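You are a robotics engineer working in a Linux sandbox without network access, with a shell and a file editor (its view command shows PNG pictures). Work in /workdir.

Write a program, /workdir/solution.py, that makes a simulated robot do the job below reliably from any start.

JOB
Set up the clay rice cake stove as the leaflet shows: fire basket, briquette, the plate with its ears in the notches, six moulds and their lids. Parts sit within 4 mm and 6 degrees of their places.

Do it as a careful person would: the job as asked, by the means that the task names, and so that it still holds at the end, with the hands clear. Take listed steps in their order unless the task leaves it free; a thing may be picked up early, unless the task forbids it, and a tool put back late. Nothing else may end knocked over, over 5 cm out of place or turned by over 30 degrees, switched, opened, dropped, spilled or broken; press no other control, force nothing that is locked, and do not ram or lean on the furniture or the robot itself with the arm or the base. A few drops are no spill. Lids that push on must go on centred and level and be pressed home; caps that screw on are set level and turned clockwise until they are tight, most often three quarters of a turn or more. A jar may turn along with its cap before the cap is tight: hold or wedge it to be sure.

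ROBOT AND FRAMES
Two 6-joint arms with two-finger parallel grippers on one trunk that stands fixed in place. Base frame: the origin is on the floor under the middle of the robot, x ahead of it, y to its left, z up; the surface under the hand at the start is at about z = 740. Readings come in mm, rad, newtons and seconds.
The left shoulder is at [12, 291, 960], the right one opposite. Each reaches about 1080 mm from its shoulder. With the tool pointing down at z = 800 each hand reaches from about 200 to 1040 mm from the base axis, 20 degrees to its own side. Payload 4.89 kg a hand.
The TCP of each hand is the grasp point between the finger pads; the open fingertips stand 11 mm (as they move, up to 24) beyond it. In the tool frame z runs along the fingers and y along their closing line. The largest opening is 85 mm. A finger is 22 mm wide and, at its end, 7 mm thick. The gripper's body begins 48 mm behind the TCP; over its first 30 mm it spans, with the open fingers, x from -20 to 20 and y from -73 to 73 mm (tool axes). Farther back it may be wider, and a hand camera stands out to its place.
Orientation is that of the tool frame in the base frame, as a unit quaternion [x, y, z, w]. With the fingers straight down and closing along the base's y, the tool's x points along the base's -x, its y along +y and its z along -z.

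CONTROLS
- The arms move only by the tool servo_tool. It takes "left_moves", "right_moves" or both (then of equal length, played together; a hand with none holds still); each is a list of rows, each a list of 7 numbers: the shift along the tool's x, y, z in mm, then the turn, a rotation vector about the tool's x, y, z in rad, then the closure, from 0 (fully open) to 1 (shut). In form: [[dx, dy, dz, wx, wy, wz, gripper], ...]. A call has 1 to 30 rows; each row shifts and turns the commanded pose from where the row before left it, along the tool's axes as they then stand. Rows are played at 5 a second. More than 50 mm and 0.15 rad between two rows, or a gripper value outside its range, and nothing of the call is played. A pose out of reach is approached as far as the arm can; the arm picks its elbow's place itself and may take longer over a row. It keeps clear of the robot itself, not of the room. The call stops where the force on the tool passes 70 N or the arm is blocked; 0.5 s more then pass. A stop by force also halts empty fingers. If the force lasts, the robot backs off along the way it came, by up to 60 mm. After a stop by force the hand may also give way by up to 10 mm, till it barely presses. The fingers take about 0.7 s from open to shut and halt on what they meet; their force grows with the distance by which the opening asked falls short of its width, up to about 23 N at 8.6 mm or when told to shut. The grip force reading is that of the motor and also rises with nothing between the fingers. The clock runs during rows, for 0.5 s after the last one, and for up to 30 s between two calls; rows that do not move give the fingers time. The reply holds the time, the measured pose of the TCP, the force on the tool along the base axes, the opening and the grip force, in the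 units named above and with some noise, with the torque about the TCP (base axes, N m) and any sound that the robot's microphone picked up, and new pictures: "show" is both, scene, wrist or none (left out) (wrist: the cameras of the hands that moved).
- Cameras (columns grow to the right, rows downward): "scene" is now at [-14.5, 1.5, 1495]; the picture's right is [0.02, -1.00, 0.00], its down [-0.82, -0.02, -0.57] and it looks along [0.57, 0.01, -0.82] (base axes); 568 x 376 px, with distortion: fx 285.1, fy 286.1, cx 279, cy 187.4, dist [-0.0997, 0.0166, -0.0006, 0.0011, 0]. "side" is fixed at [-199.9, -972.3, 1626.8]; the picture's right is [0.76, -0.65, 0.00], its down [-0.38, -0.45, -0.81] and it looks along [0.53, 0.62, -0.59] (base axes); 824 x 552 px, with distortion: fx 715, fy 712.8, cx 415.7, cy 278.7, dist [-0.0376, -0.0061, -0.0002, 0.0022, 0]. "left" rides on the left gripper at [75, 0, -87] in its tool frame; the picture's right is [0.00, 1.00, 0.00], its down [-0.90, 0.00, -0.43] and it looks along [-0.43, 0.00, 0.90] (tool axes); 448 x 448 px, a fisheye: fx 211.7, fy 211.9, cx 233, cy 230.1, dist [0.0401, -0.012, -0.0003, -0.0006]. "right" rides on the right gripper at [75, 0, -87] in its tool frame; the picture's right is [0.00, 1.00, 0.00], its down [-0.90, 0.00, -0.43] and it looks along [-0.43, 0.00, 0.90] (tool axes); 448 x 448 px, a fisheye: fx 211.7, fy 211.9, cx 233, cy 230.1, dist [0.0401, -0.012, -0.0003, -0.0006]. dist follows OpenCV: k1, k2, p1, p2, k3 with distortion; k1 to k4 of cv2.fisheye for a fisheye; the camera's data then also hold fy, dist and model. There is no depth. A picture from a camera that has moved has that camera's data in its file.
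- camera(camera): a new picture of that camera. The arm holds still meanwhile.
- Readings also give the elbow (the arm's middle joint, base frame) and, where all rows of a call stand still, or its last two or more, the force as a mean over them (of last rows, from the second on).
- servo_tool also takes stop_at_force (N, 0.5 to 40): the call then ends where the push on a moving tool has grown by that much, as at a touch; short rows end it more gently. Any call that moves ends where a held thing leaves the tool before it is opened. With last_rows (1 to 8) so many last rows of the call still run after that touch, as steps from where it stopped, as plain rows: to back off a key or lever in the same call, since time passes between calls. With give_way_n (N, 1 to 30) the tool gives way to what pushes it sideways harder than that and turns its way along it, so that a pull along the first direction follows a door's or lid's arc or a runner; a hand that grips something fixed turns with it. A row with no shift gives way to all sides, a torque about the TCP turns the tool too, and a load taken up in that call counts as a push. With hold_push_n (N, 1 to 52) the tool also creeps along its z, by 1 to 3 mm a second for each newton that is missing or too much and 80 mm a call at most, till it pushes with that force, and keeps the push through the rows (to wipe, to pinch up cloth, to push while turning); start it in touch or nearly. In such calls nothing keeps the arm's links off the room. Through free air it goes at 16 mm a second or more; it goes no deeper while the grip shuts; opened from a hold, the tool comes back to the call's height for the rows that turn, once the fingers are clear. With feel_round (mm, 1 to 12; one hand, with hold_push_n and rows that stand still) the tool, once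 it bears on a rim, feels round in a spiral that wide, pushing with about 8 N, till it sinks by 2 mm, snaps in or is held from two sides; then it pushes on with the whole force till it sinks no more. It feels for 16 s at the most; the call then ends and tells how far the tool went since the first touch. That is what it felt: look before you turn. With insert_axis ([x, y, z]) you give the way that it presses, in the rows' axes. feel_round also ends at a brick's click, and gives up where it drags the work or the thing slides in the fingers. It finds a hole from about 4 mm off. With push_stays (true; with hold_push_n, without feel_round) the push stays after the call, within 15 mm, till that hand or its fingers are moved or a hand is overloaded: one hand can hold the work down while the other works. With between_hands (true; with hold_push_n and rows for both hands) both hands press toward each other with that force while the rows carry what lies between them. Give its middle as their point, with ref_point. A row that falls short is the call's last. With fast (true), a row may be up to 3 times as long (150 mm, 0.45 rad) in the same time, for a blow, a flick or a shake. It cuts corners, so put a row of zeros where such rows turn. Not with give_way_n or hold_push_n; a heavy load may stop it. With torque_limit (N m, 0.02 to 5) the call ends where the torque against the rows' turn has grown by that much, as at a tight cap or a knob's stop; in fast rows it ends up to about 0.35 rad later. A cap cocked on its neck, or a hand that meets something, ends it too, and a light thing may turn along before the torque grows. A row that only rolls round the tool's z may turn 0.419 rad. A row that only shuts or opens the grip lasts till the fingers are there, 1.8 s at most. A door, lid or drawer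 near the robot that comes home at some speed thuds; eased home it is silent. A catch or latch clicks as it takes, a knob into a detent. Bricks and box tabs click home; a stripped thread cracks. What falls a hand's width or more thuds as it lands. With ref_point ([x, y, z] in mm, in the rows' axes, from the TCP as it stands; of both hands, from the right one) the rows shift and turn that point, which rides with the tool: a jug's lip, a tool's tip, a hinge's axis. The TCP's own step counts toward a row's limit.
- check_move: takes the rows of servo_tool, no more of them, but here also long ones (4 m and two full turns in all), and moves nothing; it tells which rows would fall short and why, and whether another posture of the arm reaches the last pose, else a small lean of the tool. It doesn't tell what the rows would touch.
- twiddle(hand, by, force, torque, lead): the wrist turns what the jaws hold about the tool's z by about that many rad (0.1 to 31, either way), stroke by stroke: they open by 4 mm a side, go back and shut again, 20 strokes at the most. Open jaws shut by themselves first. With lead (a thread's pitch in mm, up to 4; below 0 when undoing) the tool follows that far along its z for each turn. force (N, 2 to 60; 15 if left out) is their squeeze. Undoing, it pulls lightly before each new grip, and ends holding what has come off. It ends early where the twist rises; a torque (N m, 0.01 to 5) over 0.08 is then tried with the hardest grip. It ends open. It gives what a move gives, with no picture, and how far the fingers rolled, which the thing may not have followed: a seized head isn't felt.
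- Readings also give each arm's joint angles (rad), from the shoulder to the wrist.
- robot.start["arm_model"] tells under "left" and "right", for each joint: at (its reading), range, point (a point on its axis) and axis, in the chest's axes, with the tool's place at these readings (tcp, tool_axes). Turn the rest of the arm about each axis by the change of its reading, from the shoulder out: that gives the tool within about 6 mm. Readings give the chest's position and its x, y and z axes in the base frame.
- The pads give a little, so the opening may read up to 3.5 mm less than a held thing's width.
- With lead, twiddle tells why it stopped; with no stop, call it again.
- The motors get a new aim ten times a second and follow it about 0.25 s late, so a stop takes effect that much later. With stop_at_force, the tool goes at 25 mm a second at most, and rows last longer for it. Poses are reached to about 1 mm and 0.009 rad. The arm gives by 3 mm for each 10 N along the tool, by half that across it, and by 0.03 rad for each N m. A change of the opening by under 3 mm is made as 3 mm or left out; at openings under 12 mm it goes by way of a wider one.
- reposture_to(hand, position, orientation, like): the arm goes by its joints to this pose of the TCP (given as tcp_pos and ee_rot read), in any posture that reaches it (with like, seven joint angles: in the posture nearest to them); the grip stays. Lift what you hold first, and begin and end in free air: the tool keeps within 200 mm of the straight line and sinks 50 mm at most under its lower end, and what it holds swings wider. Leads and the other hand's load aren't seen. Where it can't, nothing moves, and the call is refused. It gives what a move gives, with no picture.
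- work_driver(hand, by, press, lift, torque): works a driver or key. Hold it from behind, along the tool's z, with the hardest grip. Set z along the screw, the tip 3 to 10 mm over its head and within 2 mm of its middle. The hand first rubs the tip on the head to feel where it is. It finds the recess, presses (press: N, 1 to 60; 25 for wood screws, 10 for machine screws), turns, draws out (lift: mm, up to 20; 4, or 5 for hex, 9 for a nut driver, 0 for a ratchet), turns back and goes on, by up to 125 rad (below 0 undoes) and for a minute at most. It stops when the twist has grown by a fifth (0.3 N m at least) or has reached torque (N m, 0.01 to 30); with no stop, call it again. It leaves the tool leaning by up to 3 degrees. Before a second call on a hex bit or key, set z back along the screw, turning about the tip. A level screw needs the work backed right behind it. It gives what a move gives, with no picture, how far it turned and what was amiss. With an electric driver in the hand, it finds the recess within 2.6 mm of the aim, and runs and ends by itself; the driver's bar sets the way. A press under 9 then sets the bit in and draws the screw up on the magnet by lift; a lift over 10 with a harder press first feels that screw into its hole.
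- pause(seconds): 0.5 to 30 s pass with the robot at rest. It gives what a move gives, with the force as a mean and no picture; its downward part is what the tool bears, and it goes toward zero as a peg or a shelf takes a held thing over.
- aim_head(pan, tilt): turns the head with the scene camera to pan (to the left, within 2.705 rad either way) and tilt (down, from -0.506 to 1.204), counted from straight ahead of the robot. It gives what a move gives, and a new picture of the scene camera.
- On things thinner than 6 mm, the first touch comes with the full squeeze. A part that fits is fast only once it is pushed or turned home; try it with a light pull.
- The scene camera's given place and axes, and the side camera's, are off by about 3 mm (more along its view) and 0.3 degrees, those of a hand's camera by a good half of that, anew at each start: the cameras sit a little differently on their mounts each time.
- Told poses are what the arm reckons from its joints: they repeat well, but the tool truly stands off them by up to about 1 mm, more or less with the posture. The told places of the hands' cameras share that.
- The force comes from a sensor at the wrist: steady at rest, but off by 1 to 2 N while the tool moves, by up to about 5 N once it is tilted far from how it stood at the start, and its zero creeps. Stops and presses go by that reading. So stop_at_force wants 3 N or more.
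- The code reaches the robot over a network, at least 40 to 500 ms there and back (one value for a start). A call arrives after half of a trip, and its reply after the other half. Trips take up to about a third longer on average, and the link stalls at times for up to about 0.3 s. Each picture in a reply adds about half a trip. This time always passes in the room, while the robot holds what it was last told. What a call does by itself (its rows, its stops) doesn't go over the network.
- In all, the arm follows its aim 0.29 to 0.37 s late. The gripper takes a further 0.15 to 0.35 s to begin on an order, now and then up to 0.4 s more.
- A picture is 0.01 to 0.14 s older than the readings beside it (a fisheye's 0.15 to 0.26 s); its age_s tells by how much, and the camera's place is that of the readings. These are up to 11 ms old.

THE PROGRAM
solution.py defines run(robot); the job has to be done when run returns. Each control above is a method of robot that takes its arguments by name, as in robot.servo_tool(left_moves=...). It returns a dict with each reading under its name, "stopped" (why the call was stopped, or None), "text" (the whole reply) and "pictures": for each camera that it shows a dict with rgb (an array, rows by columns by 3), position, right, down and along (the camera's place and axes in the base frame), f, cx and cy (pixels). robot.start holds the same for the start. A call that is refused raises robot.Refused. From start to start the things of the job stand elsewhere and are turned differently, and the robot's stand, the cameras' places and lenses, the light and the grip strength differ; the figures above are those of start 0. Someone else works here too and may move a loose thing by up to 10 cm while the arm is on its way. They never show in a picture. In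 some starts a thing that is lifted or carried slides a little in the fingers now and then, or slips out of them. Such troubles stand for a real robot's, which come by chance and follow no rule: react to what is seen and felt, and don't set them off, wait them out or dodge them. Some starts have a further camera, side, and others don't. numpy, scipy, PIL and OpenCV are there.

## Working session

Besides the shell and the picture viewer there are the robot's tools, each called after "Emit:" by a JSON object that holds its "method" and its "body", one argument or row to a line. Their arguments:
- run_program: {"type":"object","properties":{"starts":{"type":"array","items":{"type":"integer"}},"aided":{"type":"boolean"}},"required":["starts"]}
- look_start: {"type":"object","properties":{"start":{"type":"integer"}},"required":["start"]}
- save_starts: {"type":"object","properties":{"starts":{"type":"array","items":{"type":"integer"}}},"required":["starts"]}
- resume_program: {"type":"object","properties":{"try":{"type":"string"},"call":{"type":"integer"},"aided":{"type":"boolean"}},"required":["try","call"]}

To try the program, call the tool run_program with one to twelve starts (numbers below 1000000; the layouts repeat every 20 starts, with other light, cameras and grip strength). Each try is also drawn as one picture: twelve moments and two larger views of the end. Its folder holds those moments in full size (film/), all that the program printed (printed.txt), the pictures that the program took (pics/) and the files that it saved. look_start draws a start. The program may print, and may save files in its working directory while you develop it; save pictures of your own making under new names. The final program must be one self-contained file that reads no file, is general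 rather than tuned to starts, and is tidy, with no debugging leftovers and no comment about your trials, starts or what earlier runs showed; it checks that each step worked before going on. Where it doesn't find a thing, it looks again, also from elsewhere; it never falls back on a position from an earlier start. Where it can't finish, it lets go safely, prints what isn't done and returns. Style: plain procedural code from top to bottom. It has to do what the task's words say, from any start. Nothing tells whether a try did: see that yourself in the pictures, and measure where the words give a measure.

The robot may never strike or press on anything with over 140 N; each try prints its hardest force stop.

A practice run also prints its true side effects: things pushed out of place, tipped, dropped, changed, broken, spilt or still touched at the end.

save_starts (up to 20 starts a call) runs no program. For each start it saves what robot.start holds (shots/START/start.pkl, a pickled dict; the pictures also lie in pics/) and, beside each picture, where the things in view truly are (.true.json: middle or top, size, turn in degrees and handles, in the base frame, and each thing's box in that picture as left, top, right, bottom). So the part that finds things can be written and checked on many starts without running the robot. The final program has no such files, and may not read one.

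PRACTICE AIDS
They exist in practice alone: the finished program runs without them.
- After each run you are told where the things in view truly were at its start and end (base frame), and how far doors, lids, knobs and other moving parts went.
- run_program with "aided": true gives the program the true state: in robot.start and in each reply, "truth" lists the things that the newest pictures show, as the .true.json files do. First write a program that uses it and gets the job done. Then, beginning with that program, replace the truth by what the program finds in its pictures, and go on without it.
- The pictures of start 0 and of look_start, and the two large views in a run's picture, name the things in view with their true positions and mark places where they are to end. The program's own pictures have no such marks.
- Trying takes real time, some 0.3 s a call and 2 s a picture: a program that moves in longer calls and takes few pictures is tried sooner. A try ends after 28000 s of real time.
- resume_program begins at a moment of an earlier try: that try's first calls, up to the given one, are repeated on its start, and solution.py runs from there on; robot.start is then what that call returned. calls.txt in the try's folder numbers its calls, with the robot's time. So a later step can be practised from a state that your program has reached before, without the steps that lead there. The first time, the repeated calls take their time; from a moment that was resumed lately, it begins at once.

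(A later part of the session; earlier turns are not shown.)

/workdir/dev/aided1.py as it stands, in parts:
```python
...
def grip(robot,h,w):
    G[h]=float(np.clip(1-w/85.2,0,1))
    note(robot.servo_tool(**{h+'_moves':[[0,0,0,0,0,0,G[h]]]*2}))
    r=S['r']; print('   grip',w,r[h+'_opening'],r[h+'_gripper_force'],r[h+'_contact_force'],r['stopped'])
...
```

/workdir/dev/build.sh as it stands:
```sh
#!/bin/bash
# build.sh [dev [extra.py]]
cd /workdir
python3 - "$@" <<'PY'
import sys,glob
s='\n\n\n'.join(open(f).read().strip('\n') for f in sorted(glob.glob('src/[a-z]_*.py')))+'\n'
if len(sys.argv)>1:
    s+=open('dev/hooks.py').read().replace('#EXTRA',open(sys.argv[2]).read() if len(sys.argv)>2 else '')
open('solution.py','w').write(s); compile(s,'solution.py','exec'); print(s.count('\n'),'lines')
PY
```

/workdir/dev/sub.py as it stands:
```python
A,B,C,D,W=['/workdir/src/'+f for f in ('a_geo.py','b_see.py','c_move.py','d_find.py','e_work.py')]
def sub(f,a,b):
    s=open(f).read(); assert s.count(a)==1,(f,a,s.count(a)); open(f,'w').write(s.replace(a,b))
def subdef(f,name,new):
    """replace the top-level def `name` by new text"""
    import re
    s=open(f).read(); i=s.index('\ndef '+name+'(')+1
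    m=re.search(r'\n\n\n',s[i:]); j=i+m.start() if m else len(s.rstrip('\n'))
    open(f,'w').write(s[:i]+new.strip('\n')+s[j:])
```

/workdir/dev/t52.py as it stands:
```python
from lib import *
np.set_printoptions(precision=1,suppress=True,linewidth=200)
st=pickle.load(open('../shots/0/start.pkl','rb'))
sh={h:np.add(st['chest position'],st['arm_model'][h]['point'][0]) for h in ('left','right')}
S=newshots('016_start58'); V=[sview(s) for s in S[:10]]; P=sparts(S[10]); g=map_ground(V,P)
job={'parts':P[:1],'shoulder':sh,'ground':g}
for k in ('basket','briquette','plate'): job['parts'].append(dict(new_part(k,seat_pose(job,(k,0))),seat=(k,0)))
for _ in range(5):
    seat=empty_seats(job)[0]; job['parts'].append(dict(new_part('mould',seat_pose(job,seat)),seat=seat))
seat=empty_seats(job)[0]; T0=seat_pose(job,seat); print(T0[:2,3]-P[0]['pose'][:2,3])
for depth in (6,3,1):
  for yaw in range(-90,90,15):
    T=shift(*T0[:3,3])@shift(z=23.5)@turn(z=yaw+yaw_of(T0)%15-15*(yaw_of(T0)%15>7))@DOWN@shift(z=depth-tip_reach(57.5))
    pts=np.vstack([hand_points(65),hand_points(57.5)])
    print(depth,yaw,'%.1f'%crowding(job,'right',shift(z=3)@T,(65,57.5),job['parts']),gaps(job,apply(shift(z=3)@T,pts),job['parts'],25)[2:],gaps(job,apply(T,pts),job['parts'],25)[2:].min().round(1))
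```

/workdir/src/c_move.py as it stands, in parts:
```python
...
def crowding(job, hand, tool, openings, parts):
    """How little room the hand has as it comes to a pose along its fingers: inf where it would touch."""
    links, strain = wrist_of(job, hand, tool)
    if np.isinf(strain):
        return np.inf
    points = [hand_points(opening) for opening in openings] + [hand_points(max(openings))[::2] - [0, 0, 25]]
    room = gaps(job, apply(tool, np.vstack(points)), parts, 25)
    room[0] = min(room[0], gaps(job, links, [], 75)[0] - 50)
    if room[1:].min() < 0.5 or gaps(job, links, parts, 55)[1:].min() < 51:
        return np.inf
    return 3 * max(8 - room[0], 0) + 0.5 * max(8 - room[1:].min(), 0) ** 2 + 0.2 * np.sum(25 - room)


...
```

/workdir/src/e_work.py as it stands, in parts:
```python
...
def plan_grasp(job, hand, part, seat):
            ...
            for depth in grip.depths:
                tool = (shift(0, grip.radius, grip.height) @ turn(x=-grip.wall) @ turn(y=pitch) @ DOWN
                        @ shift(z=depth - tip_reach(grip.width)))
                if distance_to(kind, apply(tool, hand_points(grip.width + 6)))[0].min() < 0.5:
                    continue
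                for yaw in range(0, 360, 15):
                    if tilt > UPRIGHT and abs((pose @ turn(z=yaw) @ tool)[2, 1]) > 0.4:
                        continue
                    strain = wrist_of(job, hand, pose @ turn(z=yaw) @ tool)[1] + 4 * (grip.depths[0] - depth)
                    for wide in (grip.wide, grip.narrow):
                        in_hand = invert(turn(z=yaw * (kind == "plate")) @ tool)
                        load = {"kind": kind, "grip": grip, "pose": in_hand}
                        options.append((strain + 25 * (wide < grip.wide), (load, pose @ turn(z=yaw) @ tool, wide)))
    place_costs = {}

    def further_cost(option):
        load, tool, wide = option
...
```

```bash
cd /workdir/dev && cat > p14.py <<'E'
from sub import *
sub(C,"    return 3 * max(8 - room[0], 0) + 0.5 * max(8 - room[1:].min(), 0) ** 2 + 0.2 * np.sum(25 - room)",
"    return 3 * max(8 - room[0], 0) + np.sum(np.maximum(5.5 - room[1:], 0) ** 2) + 0.2 * np.sum(25 - room)")
sub(W,"[1] + 4 * (grip.depths[0] - depth)","[1] + 5 * (grip.depths[0] - depth)")
E
python3 p14.py; python3 t52.py | grep -v inf; (timeout 260 python3 t51.py 0 > /tmp/o0.txt & timeout 260 python3 t51.py 1 > /tmp/o1.txt; wait; cat /tmp/o0.txt /tmp/o1.txt); (timeout 280 python3 t43.py > /tmp/a43.txt 2>&1 & timeout 280 python3 t32.py 0 > /tmp/a32.txt 2>&1; wait); echo; head -5 /tmp/a43.txt; cat /tmp/a32.txt
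```

```text
[ 36.  -62.6]
6 -60 22.4 [17.6  3.5  4.1  4.1] 0.5
6 0 37.2 [ 1.3 25.  25.   3.5  4.1] 0.5
6 30 31.8 [ 1.3 25.  25.   3.5 22.8 22.8] 0.5
6 60 37.2 [ 1.3 25.  25.   3.5  4.1] 0.5
3 -90 23.1 [ 8.9  6.5 22.8  2.2] -0.3
3 -75 26.8 [14.6  6.5 12.8  1.8] -0.4
3 -60 13.2 [20.   6.5  5.   5. ] 3.5
3 -45 26.8 [14.6  6.5  1.8 12.8] -0.4
3 -30 23.1 [ 8.9  6.5  2.2 22.8] -0.3
3 -15 26.6 [ 5.  25.   6.5  1.8] -0.4
3 0 16.3 [ 3.5 25.  25.   6.5  5. ] 1.3
3 15 15.7 [ 3.3 25.  25.   5.6 12.8] 0.4
3 30 13.0 [ 3.5 25.  25.   6.5 22.8 22.8] 1.3
3 45 15.7 [ 3.3 25.  25.   5.6 12.8] 0.4
3 60 16.3 [ 3.5 25.  25.   6.5  5. ] 1.3
3 75 26.6 [ 5.  25.   6.5  1.8] -0.4
1 -90 14.6 [ 9.8  8.5 22.8  3.6] 1.6
1 -75 23.7 [15.2  8.5 12.9  2.1] 1.3
1 -60 12.2 [21.7  8.5  5.1  5.1] 4.5
1 -45 23.7 [15.2  8.5  2.1 12.9] 1.3
1 -30 14.6 [ 9.8  8.5  3.6 22.8] 1.6
1 -15 23.0 [ 6.5 25.   8.5  2.1] 1.3
1 0 11.4 [ 5.4 25.   8.5  5.1] 2.6
1 15 10.3 [ 5.3 25.  25.   5.7 12.9] 2.3
1 30 8.2 [ 5.4 25.   8.1 22.8 22.8] 2.6
1 45 10.3 [ 5.3 25.  25.   5.7 12.9] 2.3
1 60 11.4 [ 5.4 25.   8.5  5.1] 2.6
1 75 23.0 [ 6.5 25.   8.5  2.1] 1.3
0 [556.  41.] 776 y60 p0 r15.7 | 776 y-30 p0 r7.6 | 776 y-30 p0 r7.6 | 776 y30 p0 r7.6 | 776 y-75 p0 r12.5 | 776 y60 p0 r4.1
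6 [557.  39.] 776 y-60 p0 r15.7 | 776 y30 p0 r7.6 | 776 y30 p0 r7.6 | 776 y-30 p0 r7.6 | 776 y75 p0 r12.5 | 776 y-60 p0 r4.1
2 [608.  -9.] 776 y-60 p0 r15.7 | 776 y30 p0 r7.6 | 776 y30 p0 r7.6 | 776 y-30 p0 r7.6 | 776 y75 p0 r12.5 | 776 y-60 p0 r4.1
4 [506. -10.] 776 y-60 p0 r15.7 | 776 y30 p0 r7.6 | 776 y30 p0 r7.6 | 776 y-30 p0 r7.6 | 776 y75 p0 r12.5 | 776 y-60 p0 r4.1
8 [507.  41.] 776 y-60 p0 r15.7 | 776 y30 p0 r7.6 | 776 y30 p0 r7.6 | 776 y-30 p0 r7.6 | 776 y75 p0 r12.5 | 776 y-60 p0 r4.1
18 [607. 139.] 776 y-60 p0 r15.7 | 776 y30 p0 r7.6 | 776 y30 p0 r7.6 | 776 y-30 p0 r7.6 | 776 y75 p0 r12.5 | 776 y-60 p0 r4.1
12 [556.  41.] 776 y-60 p0 r15.7 | 776 y30 p0 r7.6 | 776 y30 p0 r7.6 | 776 y-30 p0 r7.6 | 776 y75 p0 r12.5 | 776 y-60 p0 r4.1
13 [456.  39.] 776 y60 p0 r15.7 | 776 y-30 p0 r7.6 | 776 y-30 p0 r7.6 | 776 y30 p0 r7.6 | 776 y-75 p0 r12.5 | 776 y60 p0 r4.1
17 [557.  40.] 776 y-60 p0 r15.7 | 776 y30 p0 r7.6 | 776 y30 p0 r7.6 | 776 y-30 p0 r7.6 | 776 y75 p0 r12.5 | 776 y-60 p0 r4.1
1 [756. -10.] 776 y-60 p0 r15.7 | 776 y30 p0 r7.6 | 776 y30 p0 r7.6 | 776 y-30 p0 r7.6 | 776 y75 p0 r12.5 | 776 y-60 p0 r4.1
3 [605. -11.] 776 y60 p0 r15.7 | 776 y-30 p0 r7.6 | 776 y-30 p0 r7.6 | 776 y30 p0 r7.6 | 776 y-75 p0 r12.5 | 776 y60 p0 r4.1
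5 [557.  90.] 776 y-60 p0 r15.7 | 776 y30 p0 r7.6 | 776 y30 p0 r7.6 | 776 y-30 p0 r7.6 | 776 y75 p0 r12.5 | 776 y-60 p0 r4.1
7 [507. -59.] 776 y-60 p0 r15.7 | 776 y30 p0 r7.6 | 776 y30 p0 r7.6 | 776 y-30 p0 r7.6 | 776 y75 p0 r12.5 | 776 y-60 p0 r4.1
9 [558. 141.] 776 y-60 p0 r15.7 | 776 y30 p0 r7.6 | 776 y30 p0 r7.6 | 776 y-30 p0 r7.6 | 776 y75 p0 r12.5 | 776 y-60 p0 r4.1
11 [458.  39.] 776 y60 p0 r15.7 | 776 y-30 p0 r7.6 | 776 y-30 p0 r7.6 | 776 y30 p0 r7.6 | 776 y-75 p0 r12.5
15 [458. -10.] 776 y-60 p0 r15.7 | 776 y30 p0 r7.6 | 776 y30 p0 r7.6 | 776 y-30 p0 r7.6 | 776 y75 p0 r12.5 | 776 y-60 p0 r4.1

012_start21 yaw 90 [756. -10.] [781.   0. -11.  -0.  -0.] [  0. -38.  48.] [(13, array([ -0., -14.])), (31, array([ -0., -15.])), None]
012_start22 yaw 90 [608.  -9.] [781.   0. -11.  -0.  -0.] [  0. -38.  48.] [(13, array([ -0., -14.])), (31, array([ -0., -15.])), None]
012_start23 yaw 90 [605. -11.] [781.   0. -11.  -0.  -0.] [  0. -38.  48.] [(13, array([  0., -14.])), (31, array([  0., -15.])), None]
012_start24 yaw -90 [506. -10.] [781. -15. -11.  -0.  -0.] [  0. -38.  48.] [(13, array([ -0., -14.])), (31, array([ -0., -15.])), None]
012_start25 yaw 90 [557.  90.] [781.   0. -11.  -0.  -0.] [  0. -38.  48.] [(13, array([ -0., -14.])), (31, array([ -0., -15.])), None]
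NONE basket 79 brazier [756. -10.] rel [-192.   94.] r 214.0 axis [ 83. -52.  19.] gap 2.0
NONE basket 79 brazier [605. -11.] rel [-124.  138.] r 186.0 axis [ 24. -95.  19.] gap 31.0
('mould', 0) 6 6
cpu 107.02003395699998 68
('mould', 58) 6 6
('mould', 90) 6 6
('mould', 180) 6 6
('lid', 0) 6 6
('lid', 129) 6 6
('briquette', 0) 8 8
('briquette', 90) 8 8
('basket', 0) 8 8
('basket', 79) 6 8
5.057019372000003
```

```bash
cd /workdir && dev/build.sh dev && cat dev/t49.py dev/ends.py && cat dev/hooks.py
```

```text
1591 lines
import sys,re,glob,numpy as np,pickle,collections
np.set_printoptions(precision=1,suppress=True,linewidth=200)
a=np.radians(np.arange(6)*60); H=72.2*np.c_[np.cos(a),np.sin(a)]
first=[];last=[]
for d in sorted(sum([glob.glob('/workdir/runs/'+a+'*') for a in sys.argv[1:]],[])):
    try: S=pickle.load(open(d+'/shots.pkl','rb'))
    except Exception: continue
    bs=[t for s in S for t in s[3] or [] if t['name']=='clay brazier']; bc=np.array(bs[-1]['centre'][:2])
    tr=collections.defaultdict(list); pl=[]
    for s in S:
        for t in s[3] or []:
            if t['name']=='mould plate' and abs(t['centre'][2]-868)<1:
                e=(tuple((np.array(t['centre'][:2])-bc).tolist()),t['yaw'])
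                if not pl or pl[-1][1]!=e: pl.append((s[0],e))
            if t['name']=='clay mould' and abs(t['centre'][2]-851)<1:
                r=np.array(t['centre'][:2])-bc; i=np.linalg.norm(H-r,axis=1).argmin(); e=tuple(np.round(r-H[i],1).tolist())
                if not tr[i] or tr[i][-1][1]!=e: tr[i].append((s[0],e))
    for i,v in tr.items():
        first.append(np.hypot(*v[0][1])); last.append(np.hypot(*v[-1][1]))
        if last[-1]>2.4: print(d[-11:],i,v,'plate',pl)
print(np.percentile(first,[50,90,99,100]),np.percentile(last,[50,90,99,100]))
import numpy as np
# brazier xy, basket, briquette, plate (x,y,turn), moulds, lids: the true end places told by run_program
R={111:((457,40),(456,41),(457,40),(457,40,90),[421,102,530,40,493,-23,494,103,384,42,421,-22],[495,102,530,40,421,-22,422,103,386,41,494,-22]),
112:((557,40),(557,40),(557,40),(557,39,90),[593,102,593,-24,521,-22,522,101,485,40,630,40],[522,102,593,102,486,40,522,-22,594,-23,630,39]),
113:((457,40),(457,39),(457,39),(457,41,90),[493,103,494,-22,421,-20,421,102,386,41,530,42],[494,-22,529,41,421,-22,385,41,422,103,493,103]),
114:((507,40),(507,41),(507,40),(507,40,90),[580,42,472,-21,543,-22,471,102,544,103,435,41],[472,103,435,41,543,-22,580,41,543,103,471,-22]),
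115:((457,-10),(458,-11),(456,-10),(457,-10,91),[421,51,422,-72,496,-71,493,54,386,-10,530,-10],[386,-10,422,51,423,-72,494,52,529,-9,494,-72]),
116:((507,40),(506,40),None,(507,40,90),[471,102,436,41,543,-24,580,41,544,101,471,-21],[473,102,580,39,543,-22,544,102,436,40,472,-23]),
117:((557,40),(557,40),(557,40),(557,40,90),[486,39,521,-22,630,41,521,102,594,102,594,-23],[630,41,486,40,522,-22,522,103,593,102,595,-22]),
118:((607,140),(608,140),(607,141),(607,140,90),[644,76,572,201,571,78,644,203,537,141,681,140],[644,203,573,202,680,139,537,141,644,78,572,78]),
119:((457,90),(457,90),(456,89),(457,90,90),[421,152,529,89,421,27,385,91,493,153,492,27],[493,152,530,89,493,27,422,153,422,27,385,91]),
120:((557,40),(557,40),(557,40),(557,40,90),[522,103,630,42,521,-22,592,104,486,40,594,-22],[593,103,522,-22,594,-22,522,104,486,40,630,40])}
a=np.radians(np.arange(6)*60); H=72.2*np.c_[np.cos(a),np.sin(a)]
for k,(b,ba,br,p,m,l) in R.items():
    b=np.array(b); m=np.reshape(m,(6,2)); l=np.reshape(l,(6,2)); d=lambda P,Q: np.linalg.norm(P[:,None]-Q,axis=2).min(0).max()
    print(k,'basket %.1f'%np.hypot(*(ba-b)),'briq %.1f'%np.hypot(*(br-b)) if br else 'briq n/a','plate %.1f'%np.hypot(*(p[:2]-b)),'moulds %.1f lids %.1f lid-on-mould %.1f'%(d(m,H+b),d(l,H+b),d(l,m)))


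# ======================= development hooks (not part of the final program)
import pickle as _pk, time as _tm
np.set_printoptions(precision=1, suppress=True, linewidth=200)
_N = {'fire basket': 'basket', 'charcoal briquette': 'briquette', 'mould plate': 'plate', 'clay mould': 'mould', 'clay lid': 'lid', 'clay brazier': 'brazier'}
_LOG = []; _J = {}; _SH = []
def _log(*a):
    _LOG.append('%6.1f ' % _J['job']['reading']['clock'] + ' '.join(str(x) for x in a))
def _terr(job, kind, pose):
    c = apply(pose, [0, 0, SHAPES[kind]['height'] / 2])
    T = [t for t in job['reading'].get('truth') or [] if _N.get(t['name']) == kind]
    if not T: return 'no truth'
    t = min(T, key=lambda t: np.linalg.norm(c - t['centre']))
    return 'err %s tilt %.0f/%s' % (c - t['centre'], tilt_of(pose), t['tilt']) + (' yaw %.1f' % ((yaw_of(pose) - t['yaw'] + 90) % 180 - 90) if kind in ('plate', 'brazier') else '')
def _wrap(name, after):
    f = globals()[name]
    def g(*a, **k):
        t = _tm.process_time(); r = f(*a, **k)
        try: after(r, _tm.process_time() - t, *a, **k)
        except Exception as e: _LOG.append('hook error %s %r' % (name, e))
        return r
    globals()[name] = g
_survey = survey
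def survey(job):
    _J['job'] = job; _survey(job)
    _log('survey', collections.Counter(p['kind'] for p in job['parts']), _terr(job, 'brazier', job['parts'][0]['pose']))
_wrap('move', lambda r, t, job, hand, goals, *a, **k: _log('   move', hand, r, len(goals), split(goals[-1]), 'top %.0f' % max(g[2, 3] for g in goals), 'miss', split(tool_pose(job, hand)) - split(goals[-1]), 'F', job['reading'][hand + '_contact_force'], 'op', opening_of(job, hand), (job['reading']['stopped'] or '')[:90]))
_wrap('look', lambda r, t, job, hand: _SH.append((job['reading']['clock'], hand, job['reading']['pictures'][hand], job['reading'].get('truth'), tool_pose(job, hand), opening_of(job, hand), job['mount'].get(hand), [dict(p, views=bool(p['views'])) for p in job['parts']])))
_wrap('measure_brazier', lambda r, t, job, hand: _log('mount', hand, job['mount'][hand][:3, 3], Rotation.from_matrix(job['mount'][hand][:3, :3]).as_rotvec(degrees=True) * 10, _terr(job, 'brazier', job['parts'][0]['pose'])))
_wrap('plan_grasp', lambda r, t, job, hand, part, seat: _log('PLAN', seat, hand, part['pose'][:3, 3], 'tilt %.0f' % tilt_of(part['pose']), r and (split(r[1]), r[2], r[0]['direct']), 'cpu %.1f' % t))
_wrap('in_reach', lambda r, t, job, hand, poses: r or _log('   out of reach', split(poses[-1])))
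_wrap('take', lambda r, t, job, hand, part, *a: _log('take', r, part['pose'][:3, 3], 'cpu %.1f' % t))
_wrap('check_load', lambda r, t, job, hand: _log('  load', r is not None and (job['load']['pose'][:3, 3], job['load']['pose'][:2, 2] * 57.3, _terr(job, job['load']['kind'], tool_pose(job, hand) @ job['load']['pose']), 'sup %.2f' % _J['sup'])))
_wrap('fit', lambda r, t, *a, **k: _J.update(sup=r[1], sups=(_J.get('sups', []) + [round(r[1], 2)])[-2:]))
_wrap('follow_stove', lambda r, t, job, view, load: _log('  stove', r, 'sup %.2f' % _J['sup'], _terr(job, *[(seated(job, ('plate', 0)) or job['parts'][0])[k] for k in ('kind', 'pose')])))
_wrap('lower', lambda r, t, job, hand, goal: _log('  gap %.1f' % r))
_wrap('in_seat', lambda r, t, job, views, seat: _log('  seat', seat, r is not None and ((r['pose'] - seat_pose(job, seat))[:2, 3] * (1 + (seat[0] != 'plate')), _terr(job, seat[0], r['pose'])), _J['sups'], 'target', _terr(job, seat[0], seat_pose(job, seat))))
_wrap('best_guess', lambda r, t, kind, guesses, views, *a: _log('  lying', kind, guesses[0][:3, 3], r[0][:3, 3], 'q %.2f' % r[1], _terr(_J['job'], kind, r[0]), 'cpu %.1f' % t))
_wrap('find_near', lambda r, t, job, kind, views, spot: _J.update(nv=len(views)))
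_wrap('inspect', lambda r, t, job, spot: _log('INSPECT', spot, 'views', _J.pop('nv', 3), 'missing', missing(job), 'farther', len(r)))
_wrap('forget', lambda r, t, job, part: _log('   forget', part['kind'], part['pose'][:3, 3]))
_wrap('refind_stove', lambda r, t, job, hand: _log('REFIND', _terr(job, 'brazier', job['parts'][0]['pose'])))
_wrap('let_go', lambda r, t, job, hand: _log('LET GO'))
#EXTRA
_run = run
def run(robot):
    try:
        _run(robot)
    finally:
        open('log.txt', 'w').write('\n'.join(_LOG) + '\n')
        _pk.dump(_SH, open('shots.pkl', 'wb'))
```

Emit:
{"method": "run_program", "body": {
  "starts": [115,21,47,113],
  "aided": true
}}

```text
start 115: the program ran to its end; ended at 556 s after 274 calls; force stops 0; side effects: none; picture: runs/018_start115/film.png
truly, at the start (base frame, mm): fire basket middle [271.0, 157.0, 757.0], turned -93.0 degrees; charcoal briquette middle [236.0, 53.0, 762.0], turned 23.0 degrees; mould plate middle [453.0, 341.0, 765.0], turned 3.0 degrees; clay mould middle [572.0, -209.0, 755.0], turned 96.0 degrees; clay lid middle [477.0, -278.0, 757.0], turned 94.0 degrees; clay mould middle [601.0, -500.0, 755.0], turned -111.0 degrees; clay lid middle [350.0, -214.0, 757.0], turned 8.0 degrees; clay mould middle [551.0, -376.0, 755.0], turned -7.0 degrees; clay lid middle [361.0, -434.0, 757.0], turned -124.0 degrees; clay mould middle [456.0, -192.0, 755.0], turned -89.0 degrees; clay lid middle [284.0, -113.0, 757.0], turned -2.0 degrees; clay mould middle [690.0, -254.0, 755.0], turned 1.0 degrees; clay lid middle [257.0, -187.0, 757.0], turned -88.0 degrees; clay mould middle [386.0, -325.0, 755.0], turned -6.0 degrees; clay lid middle [276.0, -325.0, 757.0], turned -172.0 degrees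; clay brazier middle [457.0, -10.0, 799.0], turned -90.0 degrees
truly, at the end (base frame, mm): fire basket middle [458.0, -10.0, 801.0], turned -63.0 degrees; charcoal briquette middle [456.0, -10.0, 810.0], turned 71.0 degrees; mould plate middle [457.0, -10.0, 868.0], turned 90.0 degrees; clay mould middle [494.0, 53.0, 851.0], turned 126.0 degrees; clay lid middle [385.0, -9.0, 877.0], turned 108.0 degrees; clay mould middle [493.0, -72.0, 851.0], turned 8.0 degrees; clay lid middle [422.0, 53.0, 877.0], turned 12.0 degrees; clay mould middle [422.0, -74.0, 851.0], turned -97.0 degrees; clay lid middle [493.0, -73.0, 877.0], turned -109.0 degrees; clay mould middle [421.0, 52.0, 851.0], turned 120.0 degrees; clay lid middle [494.0, 52.0, 877.0], turned -18.0 degrees; clay mould middle [385.0, -10.0, 851.0], turned -24.0 degrees; clay lid middle [529.0, -10.0, 877.0], turned -103.0 degrees; clay mould middle [529.0, -10.0, 851.0], turned -48.0 degrees; clay lid middle [421.0, -73.0, 877.0], turned -171.0 degrees; plain roller middle [509.0, -750.0, 770.0], turned 180.0 degrees
The mould has slipped out of the hand; looking for it.
The stove is set up.

start 21: the program ran to its end; ended at 568 s after 254 calls; force stops 0; side effects: none; picture: runs/018_start21/film.png
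truly, at the start (base frame, mm): fire basket middle [576.0, 300.0, 757.0], turned -171.0 degrees; charcoal briquette middle [610.0, 186.0, 762.0], turned 21.0 degrees; mould plate middle [777.0, 279.0, 765.0], turned -89.0 degrees; clay mould middle [869.0, -198.0, 755.0], turned -100.0 degrees; clay lid middle [649.0, -192.0, 757.0], turned 88.0 degrees; clay mould middle [838.0, -285.0, 755.0], turned -9.0 degrees; clay lid middle [671.0, -394.0, 757.0], turned 77.0 degrees; clay mould middle [958.0, -381.0, 755.0], turned 34.0 degrees; clay lid middle [842.0, -459.0, 757.0], turned 164.0 degrees; clay mould middle [739.0, -205.0, 755.0], turned 160.0 degrees; clay lid middle [539.0, 35.0, 757.0], turned 21.0 degrees; clay mould middle [690.0, -304.0, 755.0], turned -113.0 degrees; clay lid middle [562.0, -189.0, 757.0], turned -132.0 degrees; clay mould middle [651.0, -491.0, 755.0], turned -92.0 degrees; clay lid middle [588.0, -299.0, 757.0], turned -82.0 degrees; clay brazier middle [757.0, -10.0, 799.0], turned -90.0 degrees
truly, at the end (base frame, mm): fire basket middle [757.0, -9.0, 801.0], turned -172.0 degrees; charcoal briquette middle [757.0, -10.0, 810.0], turned 10.0 degrees; mould plate middle [757.0, -10.0, 868.0], turned -90.0 degrees; clay mould middle [722.0, 52.0, 851.0], turned -159.0 degrees; clay lid middle [794.0, 53.0, 877.0], turned 103.0 degrees; clay mould middle [830.0, -10.0, 851.0], turned -40.0 degrees; clay lid middle [721.0, -72.0, 877.0], turned 62.0 degrees; clay mould middle [793.0, -73.0, 851.0], turned -41.0 degrees; clay lid middle [793.0, -73.0, 877.0], turned 150.0 degrees; clay mould middle [793.0, 52.0, 851.0], turned 146.0 degrees; clay lid middle [722.0, 53.0, 877.0], turned 21.0 degrees; clay mould middle [686.0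, -10.0, 851.0], turned -96.0 degrees; clay lid middle [828.0, -10.0, 877.0], turned 153.0 degrees; clay mould middle [721.0, -71.0, 851.0], turned -31.0 degrees; clay lid middle [685.0, -10.0, 877.0], turned -67.0 degrees; bottom bearing middle [597.0, -680.0, 751.0], turned -90.0 degrees
The stove is set up.

start 47: the program ran to its end; ended at 524 s after 273 calls; force stops 0; side effects: none; picture: runs/018_start47/film.png
truly, at the start (base frame, mm): fire basket middle [330.0, 139.0, 757.0], turned 175.0 degrees; charcoal briquette middle [305.0, -56.0, 762.0], turned -145.0 degrees; mould plate middle [538.0, 262.0, 765.0], turned 83.0 degrees; clay mould middle [542.0, -327.0, 755.0], turned -177.0 degrees; clay lid middle [422.0, -236.0, 757.0], turned -89.0 degrees; clay mould middle [733.0, -302.0, 755.0], turned 111.0 degrees; clay lid middle [327.0, -444.0, 757.0], turned -65.0 degrees; clay mould middle [492.0, -521.0, 755.0], turned 22.0 degrees; clay lid middle [470.0, -415.0, 757.0], turned -107.0 degrees; clay mould middle [526.0, -238.0, 755.0], turned -112.0 degrees; clay lid middle [305.0, -159.0, 757.0], turned -109.0 degrees; clay mould middle [631.0, -259.0, 755.0], turned 34.0 degrees; clay lid middle [262.0, -258.0, 757.0], turned 37.0 degrees; clay mould middle [609.0, -436.0, 755.0], turned -23.0 degrees; clay lid middle [346.0, -245.0, 757.0], turned -1.0 degrees; clay brazier middle [507.0, -60.0, 799.0], turned -90.0 degrees
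truly, at the end (base frame, mm): fire basket middle [507.0, -59.0, 801.0], turned 176.0 degrees; charcoal briquette middle [507.0, -60.0, 810.0], turned -160.0 degrees; mould plate middle [507.0, -61.0, 868.0], turned 90.0 degrees; clay mould middle [580.0, -61.0, 851.0], turned 153.0 degrees; clay lid middle [543.0, 2.0, 877.0], turned -135.0 degrees; clay mould middle [436.0, -61.0, 851.0], turned 96.0 degrees; clay lid middle [543.0, -123.0, 877.0], turned -65.0 degrees; clay mould middle [543.0, -124.0, 851.0], turned -39.0 degrees; clay lid middle [472.0, -123.0, 877.0], turned -121.0 degrees; clay mould middle [471.0, 1.0, 851.0], turned 100.0 degrees; clay lid middle [471.0, 2.0, 877.0], turned -107.0 degrees; clay mould middle [544.0, 3.0, 851.0], turned 64.0 degrees; clay lid middle [435.0, -60.0, 877.0], turned 52.0 degrees; clay mould middle [471.0, -122.0, 851.0], turned 57.0 degrees; clay lid middle [580.0, -60.0, 877.0], turned -1.0 degrees; bottom bearing middle [347.0, -730.0, 751.0], turned -90.0 degrees
The plate has slipped out of the hand; looking for it.
The stove is set up.

start 113: the program ran to its end; ended at 447 s after 255 calls; force stops 0; side effects: none; picture: runs/018_start113/film.png
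truly, at the start (base frame, mm): fire basket middle [271.0, 262.0, 757.0], turned -74.0 degrees; charcoal briquette middle [274.0, 106.0, 762.0], turned -117.0 degrees; mould plate middle [478.0, 383.0, 765.0], turned -94.0 degrees; clay mould middle [549.0, -147.0, 755.0], turned -84.0 degrees; clay lid middle [309.0, -368.0, 757.0], turned 89.0 degrees; clay mould middle [399.0, -427.0, 755.0], turned 151.0 degrees; clay lid middle [687.0, -195.0, 757.0], turned 124.0 degrees; clay mould middle [701.0, -320.0, 755.0], turned -146.0 degrees; clay lid middle [514.0, -382.0, 757.0], turned -23.0 degrees; clay mould middle [435.0, -134.0, 755.0], turned -80.0 degrees; clay lid middle [232.0, -284.0, 757.0], turned -78.0 degrees; clay mould middle [528.0, -257.0, 755.0], turned -113.0 degrees; clay lid middle [259.0, -74.0, 757.0], turned 175.0 degrees; clay mould middle [399.0, -317.0, 755.0], turned -24.0 degrees; clay lid middle [278.0, -177.0, 757.0], turned 14.0 degrees; leaflet middle [738.0, 84.0, 873.0], turned -86.0 degrees
truly, at the end (base frame, mm): fire basket middle [457.0, 40.0, 801.0], turned -30.0 degrees; charcoal briquette middle [457.0, 40.0, 810.0], turned -102.0 degrees; mould plate middle [457.0, 41.0, 868.0], turned -90.0 degrees; clay mould middle [493.0, 104.0, 851.0], turned -55.0 degrees; clay lid middle [492.0, -23.0, 877.0], turned 104.0 degrees; clay mould middle [492.0, -23.0, 851.0], turned 92.0 degrees; clay lid middle [385.0, 41.0, 877.0], turned 62.0 degrees; clay mould middle [421.0, -21.0, 851.0], turned -71.0 degrees; clay lid middle [422.0, -21.0, 877.0], turned -23.0 degrees; clay mould middle [421.0, 102.0, 851.0], turned 144.0 degrees; clay lid middle [529.0, 41.0, 877.0], turned -136.0 degrees; clay mould middle [385.0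, 41.0, 851.0], turned -84.0 degrees; clay lid middle [422.0, 103.0, 877.0], turned 174.0 degrees; clay mould middle [529.0, 40.0, 851.0], turned -54.0 degrees; clay lid middle [494.0, 104.0, 877.0], turned 14.0 degrees; plain roller middle [509.0, -700.0, 770.0], turned 180.0 degrees
The stove is set up.
```

```bash
cd /workdir && python3 dev/t49.py 018; echo; python3 dev/t49.py 015 016 | cut -c1-260; echo; python3 dev/logsum.py 018 | cut -c1-250 | head -60
```

```text
[1.  1.5 1.8 1.9] [1.  1.5 1.8 1.9]

015_start42 3 [(707.6, (1.2, 2.0)), (824.4, (-0.8, 3.0)), (945.9, (0.2, 3.0))] plate [(272.1, ((0.0, 1.0), -90.0))]
015_start42 5 [(737.7, (-1.1, 2.5)), (1059.4, (-1.1, 3.5))] plate [(272.1, ((0.0, 1.0), -90.0))]
015_start42 4 [(824.4, (0.1, 2.5))] plate [(272.1, ((0.0, 1.0), -90.0))]
015_start48 3 [(553.0, (1.2, 2.0)), (668.1, (1.2, 3.0))] plate [(220.6, ((1.0, 0.0), 90.0)), (345.2, ((0.0, 1.0), 90.0))]
015_start48 0 [(581.9, (0.8, 1.0)), (642.8, (1.8, 3.0)), (857.4, (1.8, 2.0))] plate [(220.6, ((1.0, 0.0), 90.0)), (345.2, ((0.0, 1.0), 90.0))]
015_start48 4 [(612.2, (0.1, 2.5))] plate [(220.6, ((1.0, 0.0), 90.0)), (345.2, ((0.0, 1.0), 90.0))]
016_start53 0 [(271.6, (0.8, 1.0)), (331.7, (1.8, 3.0))] plate [(150.2, ((0.0, 0.0), -90.0)), (331.7, ((0.0, 1.0), -90.0))]
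016_start53 5 [(331.7, (0.9, 2.5))] plate [(150.2, ((0.0, 0.0), -90.0)), (331.7, ((0.0, 1.0), -90.0))]
016_start55 4 [(319.7, (0.1, 2.5))] plate [(132.5, ((0.0, 0.0), 90.0))]
016_start58 0 [(211.2, (0.8, 1.0)), (292.3, (1.8, 3.0)), (425.7, (1.8, 2.0))] plate [(132.0, ((0.0, 0.0), 90.0))]
[1.  2.3 2.7 2.7] [1.2 2.5 3.5 3.7]

== 018_start113 259  446.9 
     42.5 survey Counter({'lid': 6, 'mould': 6, 'brazier': 1, 'plate': 1, 'briquette': 1, 'basket': 1}) err [ 0.3 -0.5 -0.1] tilt 0/0 yaw -0.3
  slide lid  382.9  [-1.2  0.1  3.  -0.6 -0.1]
== 018_start115 276  555.7 
     46.9 survey Counter({'lid': 6, 'mould': 6, 'brazier': 1, 'plate': 1, 'basket': 1, 'briquette': 1}) err [-0.8 -0.4  0.3] tilt 0/0 yaw -0.4
  slide briquette  102.8  [ 1.4  0.5  3.7 -3.2 -0.3]
  slide plate  135.5  [ 0.2  0.3  3.4 -0.   0.1]
    229.8    move right False 18 [530.2 -10.  912.1 -29.9  -0.2  -0.2   0. ] top 912 miss [-100.9 -220.3  -21.7   20.7    0.    -0.1   -0. ] F [0.0, -0.5, 0.2] op 0.0 stopped in row 7 (right hand): the held thing left the tool; the c
    229.8   load False
    239.2   lying mould [ 414.2 -270.8  740. ] [ 414.9 -267.5  739.7] q 0.76 err [ 0.1 -0.4 -0.3] tilt 1/0 cpu 3.0
    239.2   lying mould [ 444.2 -265.8  772. ] [ 414.9 -267.5  739.7] q 0.75 err [ 0.2 -0.5 -0.3] tilt 1/0 cpu 3.3
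    239.2   lying mould [ 399.2 -235.8  756. ] [ 379.4 -236.9  774.6] q 0.02 err [-24.6  40.   17.1] tilt 100/0 cpu 3.3
    239.2   lying mould [ 449.2 -290.8  740. ] [ 458.5 -272.   773.7] q 0.05 err [ 42.9 -20.   19.1] tilt 89/0 cpu 3.5
    239.2 INSPECT [ 429.2 -230.8  853.3] views 3 missing [] farther 0
  slide mould  304.0  [ 0.3  0.1  6.4 -0.6  0. ]
== 018_start21 259  567.5 
     56.2 survey Counter({'lid': 6, 'mould': 6, 'brazier': 1, 'briquette': 1, 'basket': 1, 'plate': 1}) err [-0.6 -0.2  0.2] tilt 0/0 yaw 0.2
  slide mould  286.8  [ 0.5  0.1  4.  -0.1  0.4]
== 018_start47 274  523.9 
     46.8 survey Counter({'lid': 6, 'mould': 6, 'brazier': 1, 'plate': 1, 'briquette': 1, 'basket': 1}) err [ 0.7  0.3 -0.2] tilt 0/0 yaw -0.1
    130.5    move left False 20 [507.8 -60.6 918.8  -0.3   0.1  -0.6  -0. ] top 924 miss [ 26.3 283.4  -1.5  -7.1   0.2   0.2  -0. ] F [0.6, 0.1, -0.6] op 0.0 stopped in row 6 (left hand): the held thing left the tool; the commanded 
    130.5   load False
    137.6   lying plate [507.6 -59.8 850.8] [536.8 262.9 739.4] q 0.77 err [ 0.9 -0.  -0.1] tilt 0/0 yaw -0.5 cpu 2.1
    137.6 INSPECT [533.8 223.8 873.5] views 3 missing [] farther 0
  slide plate  157.7  [ 0.4  0.   3.8 -0.4  0.1]
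  slide lid  452.7  [-0.5  0.   4.4 -1.1  0. ]
('basket', 'gap') 4 [-1.3  -1.03  0.55  0.85  0.9 ]
('basket', 'load sup') 8 [0.6  0.61 0.65 0.69 0.7 ]
('basket', 'seat off') 4 [0.45 0.5  0.95 1.08 1.08]
('basket', 'seat sup') 4 [0.67 0.68 0.73 0.76 0.77]
('basket', 'stove sup') 4 [0.76 0.78 0.89 0.89 0.89]
('briquette', 'gap') 4 [-1.1  -1.03 -0.5  -0.4  -0.4 ]
('briquette', 'load sup') 8 [0.76 0.78 0.84 0.89 0.89]
('briquette', 'seat off') 4 [0.63 0.72 1.29 1.48 1.5 ]
('briquette', 'seat sup') 4 [0.84 0.84 0.86 0.89 0.89]
('briquette', 'stove sup') 4 [0.79 0.79 0.82 0.85 0.85]
('lid', 'gap') 24 [-4.4  -1.5  -0.4  -0.02  0.4 ]
('lid', 'load sup') 48 [0.   0.21 0.85 0.97 0.97]
('lid', 'seat off') 48 [0.1  0.22 0.95 1.67 2.05]
('lid', 'seat sup') 48 [0.79 0.86 0.92 0.98 0.98]
('lid', 'stove sup') 28 [0.75 0.77 0.85 0.89 0.91]
('mould', 'gap') 24 [0.7  0.73 1.2  1.9  2.1 ]
('mould', 'load sup') 49 [0.75 0.78 0.92 0.98 0.98]
('mould', 'seat off') 48 [0.14 0.25 0.78 1.41 1.68]
('mould', 'seat sup') 48 [0.84 0.85 0.92 0.97 0.97]
('mould', 'stove sup') 28 [0.76 0.81 0.86 0.9  0.94]
('plate', 'gap') 4 [0.2  0.2  0.3  0.48 0.5 ]
('plate', 'load sup') 9 [0.83 0.84 0.88 0.89 0.89]
('plate', 'seat off') 4 [0.2  0.22 0.46 0.76 0.78]
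('plate', 'seat sup') 4 [0.77 0.78 0.86 0.89 0.89]
('plate', 'stove sup') 4 [0.86 0.86 0.88 0.89 0.89]
```

```bash
cd /workdir && dev/build.sh && md5sum solution.py && awk 'length>120' solution.py | wc -l && grep -n -i "truth\|pickle\|open(\|debug\|TODO" solution.py; python3 -m pyflakes solution.py 2>&1 | head
```

```text
1539 lines
89aee1c7fb123be05b73102af5852f54  solution.py
0
python3.13: No module named pyflakes
```

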